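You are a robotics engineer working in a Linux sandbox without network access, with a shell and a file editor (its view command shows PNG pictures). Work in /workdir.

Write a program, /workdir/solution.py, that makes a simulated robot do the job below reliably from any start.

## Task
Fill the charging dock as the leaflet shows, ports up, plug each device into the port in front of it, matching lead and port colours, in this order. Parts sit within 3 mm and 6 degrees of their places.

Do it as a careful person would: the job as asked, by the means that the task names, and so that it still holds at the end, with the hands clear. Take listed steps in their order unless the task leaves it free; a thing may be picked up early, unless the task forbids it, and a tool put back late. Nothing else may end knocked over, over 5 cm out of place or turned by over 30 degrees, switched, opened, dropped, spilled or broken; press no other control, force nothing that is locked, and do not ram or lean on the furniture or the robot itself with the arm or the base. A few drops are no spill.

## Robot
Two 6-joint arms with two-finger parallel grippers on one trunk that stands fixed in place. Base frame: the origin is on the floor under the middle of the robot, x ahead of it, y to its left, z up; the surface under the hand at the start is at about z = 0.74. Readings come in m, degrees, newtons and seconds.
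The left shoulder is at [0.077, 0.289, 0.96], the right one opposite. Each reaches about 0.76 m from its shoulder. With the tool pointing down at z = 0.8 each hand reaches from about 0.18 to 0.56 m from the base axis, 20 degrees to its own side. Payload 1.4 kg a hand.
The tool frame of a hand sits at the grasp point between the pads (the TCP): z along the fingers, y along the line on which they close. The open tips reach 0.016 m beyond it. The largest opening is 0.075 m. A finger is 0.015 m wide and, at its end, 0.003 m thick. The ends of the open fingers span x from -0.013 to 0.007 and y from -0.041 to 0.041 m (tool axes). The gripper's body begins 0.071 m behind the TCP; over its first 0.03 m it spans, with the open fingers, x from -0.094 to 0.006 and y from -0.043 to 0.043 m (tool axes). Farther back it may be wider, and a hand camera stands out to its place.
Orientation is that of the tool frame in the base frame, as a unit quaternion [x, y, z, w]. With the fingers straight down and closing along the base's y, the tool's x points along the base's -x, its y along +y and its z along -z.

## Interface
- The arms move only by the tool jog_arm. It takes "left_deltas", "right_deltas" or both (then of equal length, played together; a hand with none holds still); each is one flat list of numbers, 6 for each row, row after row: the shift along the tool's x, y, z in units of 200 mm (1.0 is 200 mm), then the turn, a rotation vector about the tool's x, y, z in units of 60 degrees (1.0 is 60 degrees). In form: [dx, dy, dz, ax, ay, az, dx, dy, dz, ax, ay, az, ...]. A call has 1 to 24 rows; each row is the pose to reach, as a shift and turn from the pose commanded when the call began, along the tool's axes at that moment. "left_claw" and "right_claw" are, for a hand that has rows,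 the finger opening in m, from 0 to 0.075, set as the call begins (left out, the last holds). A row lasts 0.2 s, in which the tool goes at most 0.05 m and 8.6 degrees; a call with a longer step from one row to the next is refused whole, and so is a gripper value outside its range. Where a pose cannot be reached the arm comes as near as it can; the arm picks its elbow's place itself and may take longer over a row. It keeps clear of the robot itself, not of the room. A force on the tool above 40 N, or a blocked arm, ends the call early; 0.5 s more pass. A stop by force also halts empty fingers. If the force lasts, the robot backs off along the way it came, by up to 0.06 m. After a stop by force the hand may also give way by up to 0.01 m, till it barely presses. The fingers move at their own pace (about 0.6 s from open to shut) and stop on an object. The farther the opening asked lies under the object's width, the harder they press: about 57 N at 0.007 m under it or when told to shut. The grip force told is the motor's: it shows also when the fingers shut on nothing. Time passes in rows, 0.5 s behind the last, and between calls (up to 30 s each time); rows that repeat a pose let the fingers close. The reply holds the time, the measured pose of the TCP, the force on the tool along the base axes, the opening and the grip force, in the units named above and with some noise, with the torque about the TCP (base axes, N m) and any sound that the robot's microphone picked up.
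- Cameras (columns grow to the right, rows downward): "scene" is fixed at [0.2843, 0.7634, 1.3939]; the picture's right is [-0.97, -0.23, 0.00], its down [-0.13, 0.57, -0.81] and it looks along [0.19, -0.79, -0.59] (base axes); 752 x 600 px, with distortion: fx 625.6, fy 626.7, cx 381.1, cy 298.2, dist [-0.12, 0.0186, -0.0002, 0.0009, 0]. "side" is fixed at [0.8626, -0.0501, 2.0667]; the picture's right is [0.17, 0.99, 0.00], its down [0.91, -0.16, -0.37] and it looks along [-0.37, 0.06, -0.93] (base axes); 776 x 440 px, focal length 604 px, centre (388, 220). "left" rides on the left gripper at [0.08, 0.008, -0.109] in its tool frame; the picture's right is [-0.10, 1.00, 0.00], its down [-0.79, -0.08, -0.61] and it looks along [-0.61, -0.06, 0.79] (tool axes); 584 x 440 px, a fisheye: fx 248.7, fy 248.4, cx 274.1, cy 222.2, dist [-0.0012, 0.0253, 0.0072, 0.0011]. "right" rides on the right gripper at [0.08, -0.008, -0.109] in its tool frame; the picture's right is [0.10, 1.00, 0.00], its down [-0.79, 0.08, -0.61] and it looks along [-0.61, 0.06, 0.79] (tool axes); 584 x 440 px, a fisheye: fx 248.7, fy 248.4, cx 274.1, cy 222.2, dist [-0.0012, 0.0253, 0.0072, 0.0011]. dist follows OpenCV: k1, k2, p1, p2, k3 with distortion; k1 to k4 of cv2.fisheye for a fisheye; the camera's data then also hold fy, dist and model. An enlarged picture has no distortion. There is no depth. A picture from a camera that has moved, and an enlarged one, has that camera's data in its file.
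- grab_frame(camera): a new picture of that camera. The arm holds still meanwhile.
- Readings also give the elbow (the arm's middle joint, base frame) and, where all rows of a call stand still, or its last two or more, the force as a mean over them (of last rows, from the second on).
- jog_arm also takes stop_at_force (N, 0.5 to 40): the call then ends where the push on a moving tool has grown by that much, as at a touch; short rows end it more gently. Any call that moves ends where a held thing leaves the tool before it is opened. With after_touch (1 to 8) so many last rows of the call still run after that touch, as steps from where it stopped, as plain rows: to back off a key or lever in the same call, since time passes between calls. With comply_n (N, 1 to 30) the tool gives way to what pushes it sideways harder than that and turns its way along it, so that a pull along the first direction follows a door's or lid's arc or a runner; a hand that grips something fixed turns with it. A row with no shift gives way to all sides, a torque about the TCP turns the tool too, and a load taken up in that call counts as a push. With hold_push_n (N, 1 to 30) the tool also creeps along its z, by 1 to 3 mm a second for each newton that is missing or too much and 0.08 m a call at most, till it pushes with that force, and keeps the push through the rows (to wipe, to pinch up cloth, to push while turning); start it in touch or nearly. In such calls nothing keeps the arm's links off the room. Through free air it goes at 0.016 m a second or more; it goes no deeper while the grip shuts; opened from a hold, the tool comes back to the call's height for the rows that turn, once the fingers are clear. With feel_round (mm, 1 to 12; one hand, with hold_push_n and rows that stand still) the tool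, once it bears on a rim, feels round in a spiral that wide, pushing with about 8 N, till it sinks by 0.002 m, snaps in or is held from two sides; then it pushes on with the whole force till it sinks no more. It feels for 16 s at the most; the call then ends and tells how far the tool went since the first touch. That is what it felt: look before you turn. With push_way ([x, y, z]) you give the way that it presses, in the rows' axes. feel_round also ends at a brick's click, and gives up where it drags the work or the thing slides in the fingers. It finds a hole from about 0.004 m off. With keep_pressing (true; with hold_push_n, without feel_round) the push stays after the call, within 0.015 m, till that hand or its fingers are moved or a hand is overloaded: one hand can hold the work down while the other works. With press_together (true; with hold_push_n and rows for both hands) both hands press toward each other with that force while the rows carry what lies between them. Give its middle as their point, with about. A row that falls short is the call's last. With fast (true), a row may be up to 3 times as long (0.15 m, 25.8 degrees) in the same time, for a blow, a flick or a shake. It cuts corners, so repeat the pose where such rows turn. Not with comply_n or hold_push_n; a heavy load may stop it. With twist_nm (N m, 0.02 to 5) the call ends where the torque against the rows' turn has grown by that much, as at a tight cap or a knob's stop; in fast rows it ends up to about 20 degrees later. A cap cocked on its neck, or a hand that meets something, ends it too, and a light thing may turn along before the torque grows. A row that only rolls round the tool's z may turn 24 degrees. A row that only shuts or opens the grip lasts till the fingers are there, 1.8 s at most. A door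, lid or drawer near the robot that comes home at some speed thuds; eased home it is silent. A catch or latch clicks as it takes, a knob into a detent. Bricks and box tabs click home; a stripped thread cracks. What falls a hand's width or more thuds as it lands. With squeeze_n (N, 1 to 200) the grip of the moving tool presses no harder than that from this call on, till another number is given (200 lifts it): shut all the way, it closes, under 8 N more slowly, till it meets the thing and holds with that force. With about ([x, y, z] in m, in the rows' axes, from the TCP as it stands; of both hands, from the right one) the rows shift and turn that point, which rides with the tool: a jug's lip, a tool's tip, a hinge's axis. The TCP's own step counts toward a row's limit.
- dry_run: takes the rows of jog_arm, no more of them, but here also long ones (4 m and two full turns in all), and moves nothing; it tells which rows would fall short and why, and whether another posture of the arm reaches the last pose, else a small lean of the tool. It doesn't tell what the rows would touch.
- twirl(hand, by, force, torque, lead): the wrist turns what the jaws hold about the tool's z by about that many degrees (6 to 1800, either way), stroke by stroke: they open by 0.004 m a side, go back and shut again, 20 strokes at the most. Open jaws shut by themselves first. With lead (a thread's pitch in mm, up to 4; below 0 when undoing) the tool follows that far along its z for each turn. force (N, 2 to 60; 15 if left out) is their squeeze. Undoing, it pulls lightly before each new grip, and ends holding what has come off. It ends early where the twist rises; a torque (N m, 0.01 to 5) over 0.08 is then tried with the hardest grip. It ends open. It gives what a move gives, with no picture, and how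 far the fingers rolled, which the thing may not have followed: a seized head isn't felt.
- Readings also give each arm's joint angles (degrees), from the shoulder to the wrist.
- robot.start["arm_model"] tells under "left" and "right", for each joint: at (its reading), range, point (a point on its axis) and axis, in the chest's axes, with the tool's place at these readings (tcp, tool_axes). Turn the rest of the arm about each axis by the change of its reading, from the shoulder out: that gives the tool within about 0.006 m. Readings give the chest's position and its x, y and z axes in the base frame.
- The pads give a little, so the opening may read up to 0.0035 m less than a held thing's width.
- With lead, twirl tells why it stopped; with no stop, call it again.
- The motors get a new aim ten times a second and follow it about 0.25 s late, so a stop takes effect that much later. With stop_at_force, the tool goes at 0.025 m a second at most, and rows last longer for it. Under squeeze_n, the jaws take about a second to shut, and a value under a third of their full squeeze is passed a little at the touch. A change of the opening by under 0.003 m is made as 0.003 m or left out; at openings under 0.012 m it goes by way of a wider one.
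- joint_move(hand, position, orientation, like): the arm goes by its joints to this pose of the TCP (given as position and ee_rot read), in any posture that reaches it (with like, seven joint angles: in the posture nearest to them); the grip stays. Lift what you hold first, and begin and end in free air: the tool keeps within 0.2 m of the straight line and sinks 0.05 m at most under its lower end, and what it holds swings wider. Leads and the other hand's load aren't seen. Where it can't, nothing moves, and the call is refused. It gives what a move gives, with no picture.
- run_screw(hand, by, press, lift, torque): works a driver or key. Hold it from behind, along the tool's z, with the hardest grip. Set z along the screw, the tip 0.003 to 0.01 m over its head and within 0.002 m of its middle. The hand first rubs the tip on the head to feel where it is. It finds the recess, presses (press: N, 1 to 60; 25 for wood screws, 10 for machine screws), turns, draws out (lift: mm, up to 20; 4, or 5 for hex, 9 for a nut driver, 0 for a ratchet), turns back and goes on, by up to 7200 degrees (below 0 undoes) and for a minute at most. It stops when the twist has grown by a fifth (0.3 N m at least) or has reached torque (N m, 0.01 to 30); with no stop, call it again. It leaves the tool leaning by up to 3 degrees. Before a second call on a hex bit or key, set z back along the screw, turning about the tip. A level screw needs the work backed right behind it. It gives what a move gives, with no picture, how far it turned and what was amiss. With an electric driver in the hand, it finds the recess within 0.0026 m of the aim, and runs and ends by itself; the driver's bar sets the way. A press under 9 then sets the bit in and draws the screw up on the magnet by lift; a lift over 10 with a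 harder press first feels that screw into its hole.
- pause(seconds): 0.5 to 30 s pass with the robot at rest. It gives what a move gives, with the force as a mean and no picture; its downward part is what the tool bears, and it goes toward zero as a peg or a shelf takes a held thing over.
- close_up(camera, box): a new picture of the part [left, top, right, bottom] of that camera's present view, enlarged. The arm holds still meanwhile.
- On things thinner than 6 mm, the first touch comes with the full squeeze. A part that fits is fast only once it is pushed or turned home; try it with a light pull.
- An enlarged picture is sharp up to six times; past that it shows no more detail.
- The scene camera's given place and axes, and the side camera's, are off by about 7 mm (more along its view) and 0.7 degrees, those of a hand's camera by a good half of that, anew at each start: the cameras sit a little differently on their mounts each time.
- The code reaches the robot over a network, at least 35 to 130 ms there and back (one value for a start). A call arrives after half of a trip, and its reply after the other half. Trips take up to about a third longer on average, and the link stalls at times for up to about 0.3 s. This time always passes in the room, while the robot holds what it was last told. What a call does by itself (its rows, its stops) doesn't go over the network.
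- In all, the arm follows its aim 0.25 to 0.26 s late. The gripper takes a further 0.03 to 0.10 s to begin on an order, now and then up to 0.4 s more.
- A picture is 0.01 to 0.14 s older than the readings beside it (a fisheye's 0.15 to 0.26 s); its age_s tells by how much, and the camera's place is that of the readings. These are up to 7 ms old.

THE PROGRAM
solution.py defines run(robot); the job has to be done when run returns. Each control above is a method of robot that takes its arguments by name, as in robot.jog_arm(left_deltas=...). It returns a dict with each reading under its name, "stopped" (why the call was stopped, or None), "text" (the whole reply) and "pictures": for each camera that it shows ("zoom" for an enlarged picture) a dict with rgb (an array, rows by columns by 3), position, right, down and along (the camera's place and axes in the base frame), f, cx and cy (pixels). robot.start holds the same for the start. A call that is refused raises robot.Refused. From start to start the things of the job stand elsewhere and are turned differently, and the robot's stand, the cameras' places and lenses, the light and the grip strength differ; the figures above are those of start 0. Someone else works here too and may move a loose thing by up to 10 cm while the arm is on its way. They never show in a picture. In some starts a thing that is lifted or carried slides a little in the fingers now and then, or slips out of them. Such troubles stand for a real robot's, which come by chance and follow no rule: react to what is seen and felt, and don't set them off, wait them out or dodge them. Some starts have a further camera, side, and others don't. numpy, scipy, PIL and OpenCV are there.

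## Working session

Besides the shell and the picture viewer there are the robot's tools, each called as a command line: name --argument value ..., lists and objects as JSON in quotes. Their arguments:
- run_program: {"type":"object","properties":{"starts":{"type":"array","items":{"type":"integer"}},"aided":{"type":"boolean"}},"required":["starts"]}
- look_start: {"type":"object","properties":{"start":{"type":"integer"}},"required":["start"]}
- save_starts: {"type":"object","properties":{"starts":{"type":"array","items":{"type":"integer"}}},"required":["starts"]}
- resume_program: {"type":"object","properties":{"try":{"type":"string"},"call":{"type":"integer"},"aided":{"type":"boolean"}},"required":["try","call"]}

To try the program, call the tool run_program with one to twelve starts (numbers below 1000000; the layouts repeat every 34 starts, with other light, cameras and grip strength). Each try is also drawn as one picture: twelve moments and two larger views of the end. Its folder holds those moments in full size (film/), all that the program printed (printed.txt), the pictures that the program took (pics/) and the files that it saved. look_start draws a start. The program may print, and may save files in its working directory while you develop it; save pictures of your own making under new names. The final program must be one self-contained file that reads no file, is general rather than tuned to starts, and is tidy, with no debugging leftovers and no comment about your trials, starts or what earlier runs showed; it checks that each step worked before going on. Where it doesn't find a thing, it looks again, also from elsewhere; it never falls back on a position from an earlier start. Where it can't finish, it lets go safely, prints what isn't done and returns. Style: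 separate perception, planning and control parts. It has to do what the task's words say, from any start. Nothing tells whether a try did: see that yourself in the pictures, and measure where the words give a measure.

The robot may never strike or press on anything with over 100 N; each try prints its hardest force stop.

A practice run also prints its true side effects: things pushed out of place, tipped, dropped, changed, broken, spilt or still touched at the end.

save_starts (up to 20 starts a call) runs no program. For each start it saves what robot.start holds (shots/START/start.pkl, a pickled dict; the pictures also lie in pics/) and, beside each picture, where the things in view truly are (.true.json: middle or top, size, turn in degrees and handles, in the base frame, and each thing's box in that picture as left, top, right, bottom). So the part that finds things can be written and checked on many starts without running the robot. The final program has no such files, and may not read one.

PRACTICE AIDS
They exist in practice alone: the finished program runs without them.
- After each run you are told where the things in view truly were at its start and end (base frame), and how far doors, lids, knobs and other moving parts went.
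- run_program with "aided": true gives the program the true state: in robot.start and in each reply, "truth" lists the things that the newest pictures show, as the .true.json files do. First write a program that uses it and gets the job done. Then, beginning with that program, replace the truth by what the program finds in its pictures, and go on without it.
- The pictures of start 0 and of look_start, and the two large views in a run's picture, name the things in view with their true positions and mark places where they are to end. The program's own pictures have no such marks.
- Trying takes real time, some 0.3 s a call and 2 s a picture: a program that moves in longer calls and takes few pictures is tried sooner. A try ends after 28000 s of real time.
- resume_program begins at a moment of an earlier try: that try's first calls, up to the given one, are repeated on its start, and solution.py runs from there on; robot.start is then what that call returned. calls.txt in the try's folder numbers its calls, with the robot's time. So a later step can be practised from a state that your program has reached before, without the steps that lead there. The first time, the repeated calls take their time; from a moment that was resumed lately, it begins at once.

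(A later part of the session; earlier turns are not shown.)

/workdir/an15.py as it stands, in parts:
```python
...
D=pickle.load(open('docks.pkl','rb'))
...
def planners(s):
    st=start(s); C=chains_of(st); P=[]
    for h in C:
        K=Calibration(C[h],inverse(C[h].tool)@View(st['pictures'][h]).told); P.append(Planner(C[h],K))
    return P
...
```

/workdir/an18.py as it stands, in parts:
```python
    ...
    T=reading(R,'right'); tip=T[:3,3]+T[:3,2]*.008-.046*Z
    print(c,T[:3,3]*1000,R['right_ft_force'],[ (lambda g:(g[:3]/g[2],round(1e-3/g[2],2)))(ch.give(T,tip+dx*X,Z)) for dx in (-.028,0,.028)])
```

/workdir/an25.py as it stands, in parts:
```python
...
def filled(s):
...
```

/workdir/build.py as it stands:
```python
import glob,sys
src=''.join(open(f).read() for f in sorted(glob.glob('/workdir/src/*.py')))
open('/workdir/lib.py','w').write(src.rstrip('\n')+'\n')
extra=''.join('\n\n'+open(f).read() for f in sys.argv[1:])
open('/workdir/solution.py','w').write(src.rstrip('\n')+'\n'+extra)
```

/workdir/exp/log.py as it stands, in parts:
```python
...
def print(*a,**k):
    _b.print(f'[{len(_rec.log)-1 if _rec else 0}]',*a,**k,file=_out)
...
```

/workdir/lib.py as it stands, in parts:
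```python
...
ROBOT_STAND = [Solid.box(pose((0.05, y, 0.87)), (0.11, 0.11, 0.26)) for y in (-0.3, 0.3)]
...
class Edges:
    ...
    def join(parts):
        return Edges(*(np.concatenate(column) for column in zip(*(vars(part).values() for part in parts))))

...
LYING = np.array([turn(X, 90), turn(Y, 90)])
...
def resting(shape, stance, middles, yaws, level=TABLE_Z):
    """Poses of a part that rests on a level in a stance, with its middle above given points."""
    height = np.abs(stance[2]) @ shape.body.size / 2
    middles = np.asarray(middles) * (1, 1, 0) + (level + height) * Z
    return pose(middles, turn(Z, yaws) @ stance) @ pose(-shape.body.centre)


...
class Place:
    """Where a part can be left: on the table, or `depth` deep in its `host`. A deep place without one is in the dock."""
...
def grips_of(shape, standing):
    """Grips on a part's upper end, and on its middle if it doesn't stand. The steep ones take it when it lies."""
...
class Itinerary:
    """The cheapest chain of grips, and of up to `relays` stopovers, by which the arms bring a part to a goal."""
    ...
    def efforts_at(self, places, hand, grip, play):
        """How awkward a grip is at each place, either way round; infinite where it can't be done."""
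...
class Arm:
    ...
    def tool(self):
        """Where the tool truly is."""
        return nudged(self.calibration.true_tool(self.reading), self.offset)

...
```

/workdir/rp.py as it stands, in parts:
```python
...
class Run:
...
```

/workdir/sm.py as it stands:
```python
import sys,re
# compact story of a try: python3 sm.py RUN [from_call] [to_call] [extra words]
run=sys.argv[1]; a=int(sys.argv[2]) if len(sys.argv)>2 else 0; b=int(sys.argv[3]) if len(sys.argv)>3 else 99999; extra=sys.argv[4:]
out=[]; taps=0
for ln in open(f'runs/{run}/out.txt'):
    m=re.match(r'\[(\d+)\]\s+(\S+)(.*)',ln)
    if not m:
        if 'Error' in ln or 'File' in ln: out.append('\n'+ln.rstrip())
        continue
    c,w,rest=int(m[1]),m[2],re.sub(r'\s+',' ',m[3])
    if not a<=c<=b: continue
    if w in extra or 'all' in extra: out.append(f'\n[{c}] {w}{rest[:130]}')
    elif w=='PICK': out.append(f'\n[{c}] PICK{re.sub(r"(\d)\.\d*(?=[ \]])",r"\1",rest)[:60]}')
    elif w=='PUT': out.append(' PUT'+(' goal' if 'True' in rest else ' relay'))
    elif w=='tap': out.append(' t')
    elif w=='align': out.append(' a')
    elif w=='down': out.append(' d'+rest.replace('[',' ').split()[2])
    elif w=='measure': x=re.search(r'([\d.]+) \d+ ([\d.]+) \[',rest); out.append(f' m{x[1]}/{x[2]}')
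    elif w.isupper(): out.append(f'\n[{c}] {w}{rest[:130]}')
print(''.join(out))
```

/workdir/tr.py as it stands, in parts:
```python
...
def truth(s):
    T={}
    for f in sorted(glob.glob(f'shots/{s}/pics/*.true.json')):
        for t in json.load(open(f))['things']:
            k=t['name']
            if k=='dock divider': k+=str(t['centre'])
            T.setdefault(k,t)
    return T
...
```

View /workdir/runs/019_start20/film.png

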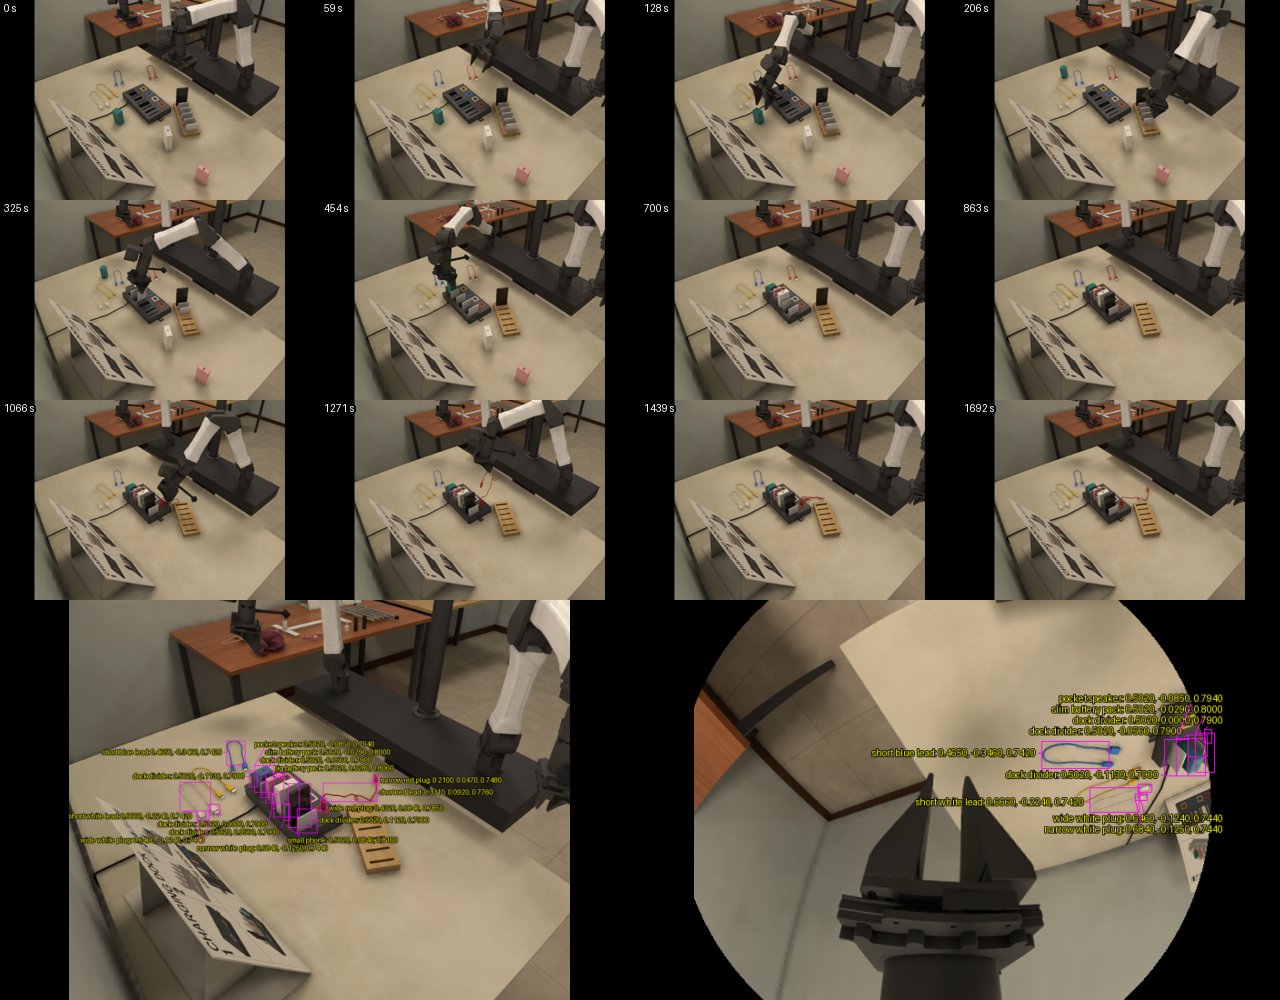

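```bash
cd /workdir && for s in 1 4 6 8 12 15 20 27; do echo == $s; grep -E "SETBACK|real|Error" runs/018_start$s/out.txt | cut -c1-110 | head -8; grep -c "PUT" runs/018_start$s/out.txt; done; cat an27.py; cat an15.py | head -40; cat tr.py
```

```text
== 1
[328] SETBACK the divider does not go in
[399] SETBACK the divider does not go in
[515] SETBACK the divider does not go in
[600] SETBACK the divider does not go in
[620] real 1334 cpu 144
7
== 4
[72] SETBACK the big battery pack is not where it was
[96] SETBACK the big battery pack is not where it was
[118] SETBACK the big battery pack is not where it was
[142] SETBACK the big battery pack is not where it was
[160] real 335 cpu 67
0
== 6
[187] SETBACK the divider does not go in
[390] SETBACK the fingers missed the phone
[418] SETBACK the fingers missed the phone
[446] SETBACK the fingers missed the phone
[462] real 928 cpu 129
10
== 8
[126] SETBACK the divider does not go in
[394] SETBACK the fingers missed the phone
[422] SETBACK the fingers missed the phone
[450] SETBACK the fingers missed the phone
[471] real 995 cpu 124
12
== 12
[157] SETBACK the divider does not go in
[212] SETBACK the divider is not in the hand as it should be
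[218] SETBACK the divider is not in the hand as it should be
[224] SETBACK the divider is not in the hand as it should be
[243] real 590 cpu 70
4
== 15
[196] SETBACK the divider does not go in
[277] SETBACK the divider does not go in
[357] SETBACK the divider does not go in
[437] SETBACK the divider does not go in
[456] real 1056 cpu 134
5
== 20
[317] SETBACK the fingers missed the phone
[345] SETBACK the fingers missed the phone
[373] SETBACK the fingers missed the phone
[401] SETBACK the fingers missed the phone
[421] real 815 cpu 111
9
== 27
[170] SETBACK the divider does not go in
[253] SETBACK the divider does not go in
[333] SETBACK the divider does not go in
[411] SETBACK the divider does not go in
[432] real 1021 cpu 82
5
from an25 import *
for s,k in ((20,0),(20,3),(5,1)):
    S=filled(s); P=planners(s); l=S.leads[k]; S.rack.frame=None
    for p in S.plugs: p.frame=None
    print('layout',s,l.colour,'port',l.port.frame[:2,3].round(3))
    for name,plug,goal,st in (('wide',l.wide,l.port,1),('narrow flat',l.narrow,l.socket,1),('narrow edge',l.narrow,l.socket,0)):
        print(name)
        for dy in (-.08,-.2):
          row=''
          for dx in (-.19,-.16,-.13,-.1,-.07):
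            row+=f' {dx:5.2f},{dy:5.2f} '
            for h in range(0,360,30):
                F=resting(plug.shape,LYING[st],l.port.frame[:3,3]+(dx,dy,0),0.); a=np.degrees(np.arctan2(-F[1,2],-F[0,2]))
                plug.frame=resting(plug.shape,LYING[st],l.port.frame[:3,3]+(dx,dy,0),h-a)
                c,hand,g,_=Itinerary(plug,[goal],[],0,P,S.solids(plug)).best_grip()
                row+='.' if np.isinf(c) else 'LR'[hand] if c<11 else 'lr'[hand]
          print(row,flush=True)
        plug.frame=None
from rp import *
from lib import *
from tr import *
import time,sys,lib
D=pickle.load(open('docks.pkl','rb'))
lib.print=lambda *a,**k:None
def planners(s):
    st=start(s); C=chains_of(st); P=[]
    for h in C:
        K=Calibration(C[h],inverse(C[h].tool)@View(st['pictures'][h]).told); P.append(Planner(C[h],K))
    return P
def scene(s):
    from lib import Scene
    d=D[s]; S=Scene(); S.set_dock(flat_pose(d[0],d[1],.776,d[3])); T=truth(s)
    for p,n in zip(S.devices,('small phone','big battery pack','slim battery pack','pocket speaker')):
        t=T.get(n)
        p.frame=flat_pose(*t['centre'][:2],t['foot_top_z'][0],t['yaw']+90) if t else flat_pose(.3,.5,.74,0)
    F=S.devices[0].frame
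    ds=[t for n,t in T.items() if n.startswith('dock div')]
    if ds and (np.array(ds[0]['centre'])-F[:3,3])@F[:3,1]<0: F=F@HALF_TURNS[1]
    S.set_rack(F@inverse(RACK_SLOTS[0])); S.surveyed=True
    S.bare[:]=S.cells[...,1]>d[1]-.1
    return S
def desc(g):
    R=g.tool[:3,:3]; return f"{'E' if abs(R[0,1])>.5 else ''}{np.degrees(np.arctan2(R[2,0],-R[2,2])):.0f}"
class A: pass
class H:
    def __init__(s,S): s.S=S; s.hold=None; s.out=[]
    def pick(s,arm,part,grip,play): s.hold=Hold(arm,part,grip); part.frame=part.place=None; s.out.append(f"{part.shape.name[:2]}{arm.name[0]}{desc(grip)}")
    def put(s,place,frame): s.hold.part.frame,s.hold.part.place=frame,place; s.hold=None; s.out[-1]+='' if place in s.S.slots+s.S.pockets else '>'
if __name__=='__main__':
  for s in map(int,sys.argv[1:]):
    t0=time.time(); J=Job.__new__(Job); J.scene=scene(s); J.hands=H(J.scene); J.arms=[]
    for n,p in zip('LR',planners(s)): a=A(); a.name=n; a.planner=p; J.arms.append(a)
    try: J.fill_dock()
    except Setback as e: J.hands.out.append('FAIL '+str(e))
    print(s,*J.hands.out,int(time.time()-t0),flush=True)
import json,glob,pickle,numpy as np
def truth(s):
    T={}
    for f in sorted(glob.glob(f'shots/{s}/pics/*.true.json')):
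        for t in json.load(open(f))['things']:
            k=t['name']
            if k=='dock divider': k+=str(t['centre'])
            T.setdefault(k,t)
    return T
def start(s): return pickle.load(open(f'shots/{s}/start.pkl','rb'))
```

```bash
cd /workdir && cat > an28.py <<'E'
from an15 import *
import os
for s in range(34):
    if not os.path.exists(f'shots/{s}'): continue
    T=truth(s); d=D.get(s) if isinstance(D,dict) else D[s]
    o=f'{s:2d} dock {d[0]*1000:.0f},{d[1]*1000:4.0f} {d[3]:3.0f} '
    for n in ('wide red plug','narrow red plug','short red lead','short blue lead','short white lead','small phone'):
        t=T.get(n); o+=f"| {n.split()[1][0] if 'short' in n else n[0]} "+(f"{t['centre'][0]*1000:.0f},{t['centre'][1]*1000:4.0f}"+(f" {t['yaw']:4.0f}" if n[0]=='w' else '') if t else '   ?    ')
    print(o)
E
python3 an28.py
```

```text
 0 dock 473, -59  -0 | w 268,-177  -24| n 282,-190| r 239,-275| b 341,-258| w 605,-230| s 368, 118
 1 dock 485,  -3   0 | w 353,-116  -26| n 386,-134| r 326,-214| b 542,-244| w 621,-258| s 431, 220
 2 dock 476,  -1   0 | w 319, -99  -30| n 352,-119| r 286,-195| b 453,-293| w 636,-247| s 517, 205
 3 dock 477, -47   0 | w 273,-194  -33| n 304,-215| r 236,-288| b 443,-350| w 584,-283| s 337, 149
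 4 dock 464,-102   0 | w 277,-198  -16| n 313,-210| r 267,-299| b 573,-295| w 659,-312| s 439, 133
 5 dock 524,-198   0 | w 406,-401  -17| n 442,-413| r 396,-502| b 462,-398| w 687,-535| s 477,  19
 6 dock 474,-195  -0 | w 384,-452  -17| n 420,-464| r 375,-553| b 556,-446| w 658,-447| s 417, -14
 7 dock 477,-155  -0 | w 303,-291  -11| n 340,-300| r 304,-393| b 495,-441| w 688,-420| s 475,  46
 8 dock 467,-135   0 | w 380,-366  -37| n 410,-390| r 336,-458| b 635,-354| w 728,-398| s 458,  63
 9 dock 479,-113  -0 | w 339,-215   -7| n 377,-221| r 347,-316| b 348,-376| w 618,-381| s 432, 126
10 dock 477,  -0  -0 | w 316,-205   32| n 349,-187| r 384,-280| b 422,-295| w 691,-265| s 484, 202
11 dock 477,   5  -0 | w 385,-238   28| n 416,-221| r 445,-317| b 479,-298| w 605,-213| s 367, 181
12 dock 527,-101   0 | w 330,-253  -25| n 363,-270| r 304,-351| b 611,-324| w 665,-399| s 529, 117
13 dock 483,-104   0 | w 325,-322    0| n 363,-323| r 343,-421| b 387,-351| w 719,-303| s 513,  89
14 dock 478, -98   0 | w 310,-208   25| n 345,-193| r 369,-289| b 386,-390| w 719,-409| s 438, 125
15 dock 527, -93   0 | w 424,-299   -8| n 461,-306| r 430,-401| b 385,-315| w 701,-465| s 554,  98
16 dock 472, -99  -0 | w 387,-315   26| n 421,-299| r 448,-396| b 474,-413| w 544,-352| s 476, 128
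17 dock 468, -42   0 | w 331,-205   -8| n 369,-212| r 337,-307| b 592,-248| w 657,-345| s 454, 145
18 dock 481,  -1   0 | w 267,-192   19| n 304,-181| r 318,-280| b 351,-231| w 636,-240| s 337, 138
19 dock 478, -89   1 | w 306,-213  -23| n 341,-229| r 285,-312| b 480,-413| w 633,-457| s 353,  28
20 dock 480,   2  -0 | w 286,-163  -27| n 319,-181| r 257,-260| b 465,-346| w 666,-224| s 341, 135
21 dock 482,   1   0 | w 388,-253   -9| n 425,-260| r 391,-354| b 440,-238| w 637,-314| s 457, 221
22 dock 476,-103  -0 | w 320,-316  -35| n 350,-339| r 279,-409| b 442,-409| w 586,-305| s 545,  71
23 dock 484, -99   1 | w 343,-313  -53| n 387,-327| r 341,-413| b 450,-401| w 625,-425| s 395,  74
24 dock 485,  -0   0 | w 394,-162  -20| n 429,-176| r 378,-262| b 502,-324| w 714,-255| s 482, 213
25 dock 474, -50  -0 | w 313,-269  -11| n 350,-278| r 312,-371| b 547,-291| w 691,-322| s 329, 126
26 dock 480,-153  -0 | w 350,-290    5| n 388,-288| r 378,-388| b 554,-344| w 700,-455| s 457,  80
27 dock 471, -95   0 | w 276,-225  -26| n 310,-243| r 251,-323| b 596,-332| w 733,-366| s 554,  68
28 dock 520, -99  -0 | w 425,-264  -19| n 461,-277| r 411,-364| b 576,-403| w 765,-380| s 448,  63
29 dock 479, -99  -0 | w 352,-296   16| n 389,-286| r 398,-386| b 552,-352| w 669,-324| s 441, 112
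30 dock 466,  -2   0 | w 300,-156   28| n 334,-139| r 364,-235| b 436,-302| w 622,-280| s 465, 214
31 dock 469,-141   0 | w 331,-299  -23| n 365,-316| r 309,-398| b 509,-485| w 693,-384| s 449,  72
32 dock 480,-100   0 | w 353,-236   24| n 388,-221| r 411,-319| b 552,-352| w 705,-364| s 528,  91
33 dock 478, -12  -0 | w 306, -76  -30| n 338, -96| r 272,-172| b 467,-357| w 609,-222| s 499, 191
```

```bash
cd /workdir && python3 sm.py 019_start20 106 136 all | cut -c1-170; python3 - <<'E'
from rp import *
r=Run('019_start20')
print([k for k in r.files if 106<k<136])
for k in range(123,134):
    n,kw,rep=r.log[k]
    if n=='jog_arm': print(k,rep['right_width'],rep['right_finger_force'],rep['right_ft_force'],rep['text'][-160:].replace('\n',' ') if 'click' in rep['text'] or 'sound' in rep['text'] else '')
E
```

```text
[106] plug wide red plug 1.66 [331.82 -88.75 744.5 ] [-0.1 1. 0. ] -1.0
[106] plug narrow red plug 1.61 [386.26 -48.49 743.75] [-0.35 0.94 0. ] -1.0
[106] HANDY red [ 8.5 16.6] True
[106] PICK wide red plug 8.5 right [95.6 37. 0. ] 0.016
[109] measure wide red plug 0.8 126 1.0 [-3.98 0.9 0.71 -1.25 1.8 2.7 ]
[113] gripped 16.299999999999997 16.8 [0.5 0.5 3. ]
[114] PUT 0.6 True [430.63 90.92 767.3 ]
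[119] anchor 0.72 110 [-1.17 1.21 0.39 0.15 0.01 -0.02]
[120] anchor 0.75 150 [ 0.03 0.24 0.22 -0.04 0. 0.03]
[120] gauge wide red plug 2 0.7 172 0.0 [ 3.15 0.09 0.14 0.87 -1.33 -1.86]
[120] align [ 4.31 -0.06 6.94 1.21 -1.38 -1.83]
[122] anchor 0.78 120 [ 0.05 -0.13 0.46 -0.09 -0.1 -0.15]
[123] anchor 0.73 142 [ 0.09 0.27 0.18 -0.07 0.04 0.01]
[123] gauge wide red plug 2 0.65 156 0.0 [-0.25 -0.08 -0.01 -0.22 -0.01 0.08]
[123] align [ 0.3 1.21 0.23 0.18 -0.01 0.14]
[125] anchor 0.66 77 [ 0.5 -1.06 -1.21 -0.15 0.37 0.18]
[125] gauge wide red plug 1 0.86 62 0.0 [ 0.05 -0.12 0.07 -0.64 0.02 -0.07]
[125] dip [ 0.18 0.24 -2.53 -0.45 -0.53 -0.56] [-3.5 -5.2 3.6]
[126] press 10 [ 0.08 -0.96 -2.1 -0.33 -0.56 0.01] [-4.2 -0.6 12. ]
[127] press 16 [-0.52 -1.17 -4.21 -0.69 -0.31 -0.03] [-5.8 -0.8 19.3]
[128] press 21 [-0.42 -2.65 -6.1 -1.36 -0.67 -0.22] [-10.3 -5. 25.5]
[129] press 25 [ -2.41 -5.03 -11.57 -2.33 -0.16 -0.05] [-10. -3.3 27.2]
[130] press 28 [ -3.4 -6.44 -13.81 -2.74 -0.12 0.01] [-10.3 -2.7 30.6]
[132] anchor 0.71 74 [ 0.44 -0.38 1.17 0.05 -0.22 -0.02]
[132] gauge wide red plug 1 0.83 38 0.0 [ 0.06 -0.05 0.05 -0.16 -0.12 0. ]
[132] down [ 0.97 0.08 -0.12 -0.21 -0.77 -0.4 ] [-1.2 0.6 1.9]
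[135] anchor 0.66 95 [-1.51 1.82 0.41 0.21 0.02 0.08]
[135] measure wide red plug 0.85 80 0.91 [-1.68 -0.07 -0.19 -1.27 5.94 -2.07]
[135, 132, 125, 123, 122, 120, 119, 109]
124 0.0163 57.2 [-3.5, -5.2, 3.6] 
126 0.0159 57.1 [-4.2, -0.6, 12.0] 
127 0.0159 56.4 [-5.8, -0.8, 19.3] 
128 0.0159 57.7 [-10.3, -5.0, 25.5] 
129 0.0159 57.0 [-10.0, -3.3, 27.2] 
130 0.0159 57.6 [-10.3, -2.7, 30.6] 
131 0.0159 57.2 [-1.2, 0.6, 1.9] 
133 0.0241 0.1 [0.2, 0.3, 0.3] 
```

```bash
cd /workdir && python3 build.py exp/log.py && cat > an29.py <<'E'
from an25 import *
S=filled(20); P=planners(20); l=S.leads[0]; plug=l.narrow
plug.frame=resting(plug.shape,LYING[1],np.array([.3,0,0]),0.)
I=Itinerary(plug,[l.socket],[],0,P,ROBOT_STAND)
g=[g for g in grips_of(plug.shape,False)][2]; print(g.tool.round(3))
F=resting(plug.shape,LYING[1],np.zeros(3),0.); a=np.degrees(np.arctan2(-F[1,2],-F[0,2]))
H=np.arange(60,331,15.)
print('     '+'   '.join(f'x={x:.2f}'.ljust(len(H)) for x in (.22,.25,.28,.31,.34)))
for y in np.arange(.05,-.56,-.05):
    row=f'{y:5.2f}'
    for x in (.22,.25,.28,.31,.34):
        e=I.efforts_at([Place(f) for f in resting(plug.shape,LYING[1],np.array([x,y,0]),H-a)],1,g,.016).min(1)
        row+=''.join(('|' if h%90==0 else '.') if np.isinf(v) else ('#' if h%90 else 'H') if v<3 else '+' for v,h in zip(e,H))+'   '
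    print(row)
E
python3 an29.py
```

```text
[[-0.6   0.    0.8  -0.01]
 [ 0.    1.    0.    0.  ]
 [-0.8   0.   -0.6   0.03]
 [ 0.    0.    0.    1.  ]]
     x=0.22                x=0.25                x=0.28                x=0.31                x=0.34             
 0.05..|.####H.....|....   ..|.####|.....|....   ..|.####|.....|....   ..|.###.|.....|....   ..|+###.|.....|..##   
 0.00..|.####H+....|....   ..|.####H.....|....   ..|#####|.....|....   ..|#####|.....|.#..   ..|####.|.....|.###   
-0.05..|#####H##..+|....   ..|#####H#....H....   ..|#####H.....+#...   ..|#####|.....|##..   ..|####.|.....|####   
-0.10..|#####H#####|....   ..H#####H#####H....   ..H#####H#..+#H#...   ..H#####+....+H##..   ..H#####|.....H####   
-0.15..|#####H#####|....   ..H#####H#####H....   .+H#####H#####H#...   .+H#####H+++##H##..   .+H#####|....#H####   
-0.20..|#####H#####|....   ..H#####H#####H....   .#H#####H#####H#...   .#H#####H#####H##..   .#H#####+..+##H####   
-0.25..|#####H#####|....   ..H#####H#####H....   .#H#####H#####H#...   ##H#####H#####H##..   ##H#####++####H###.   
-0.30..|#####H#####|....   ..H#####H#####H....   .#H#####H#####H#...   ##H#####H#####H##..   ##H#####H#####H###.   
-0.35..|#####H#####|....   ..H#####H#####H....   ##H#####H#####H#...   ##H#####H#####H##..   ##H####++#####H##..   
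-0.40..H#####H#####|....   .#H#####H#####H....   ##H#####H#####H#...   ##H#####H#####H#...   ##H##+..+#####H#...   
-0.45##H#####H#####|....   ##H#####H#####H....   ##H#####H#####H+...   ##H##+++H#####H+...   ##H#....|#####H+...   
-0.50##H#####H#####|....   ##H#####H#####H....   ##H#+..#H#####H....   ##H+....+#####H....   ##H.....|#####H....   
-0.55##H+..##H#####|....   ##H....#H#####|....   ##+.....H#####|....   ##|.....|#####|....   ##|.....|.####|....   
```

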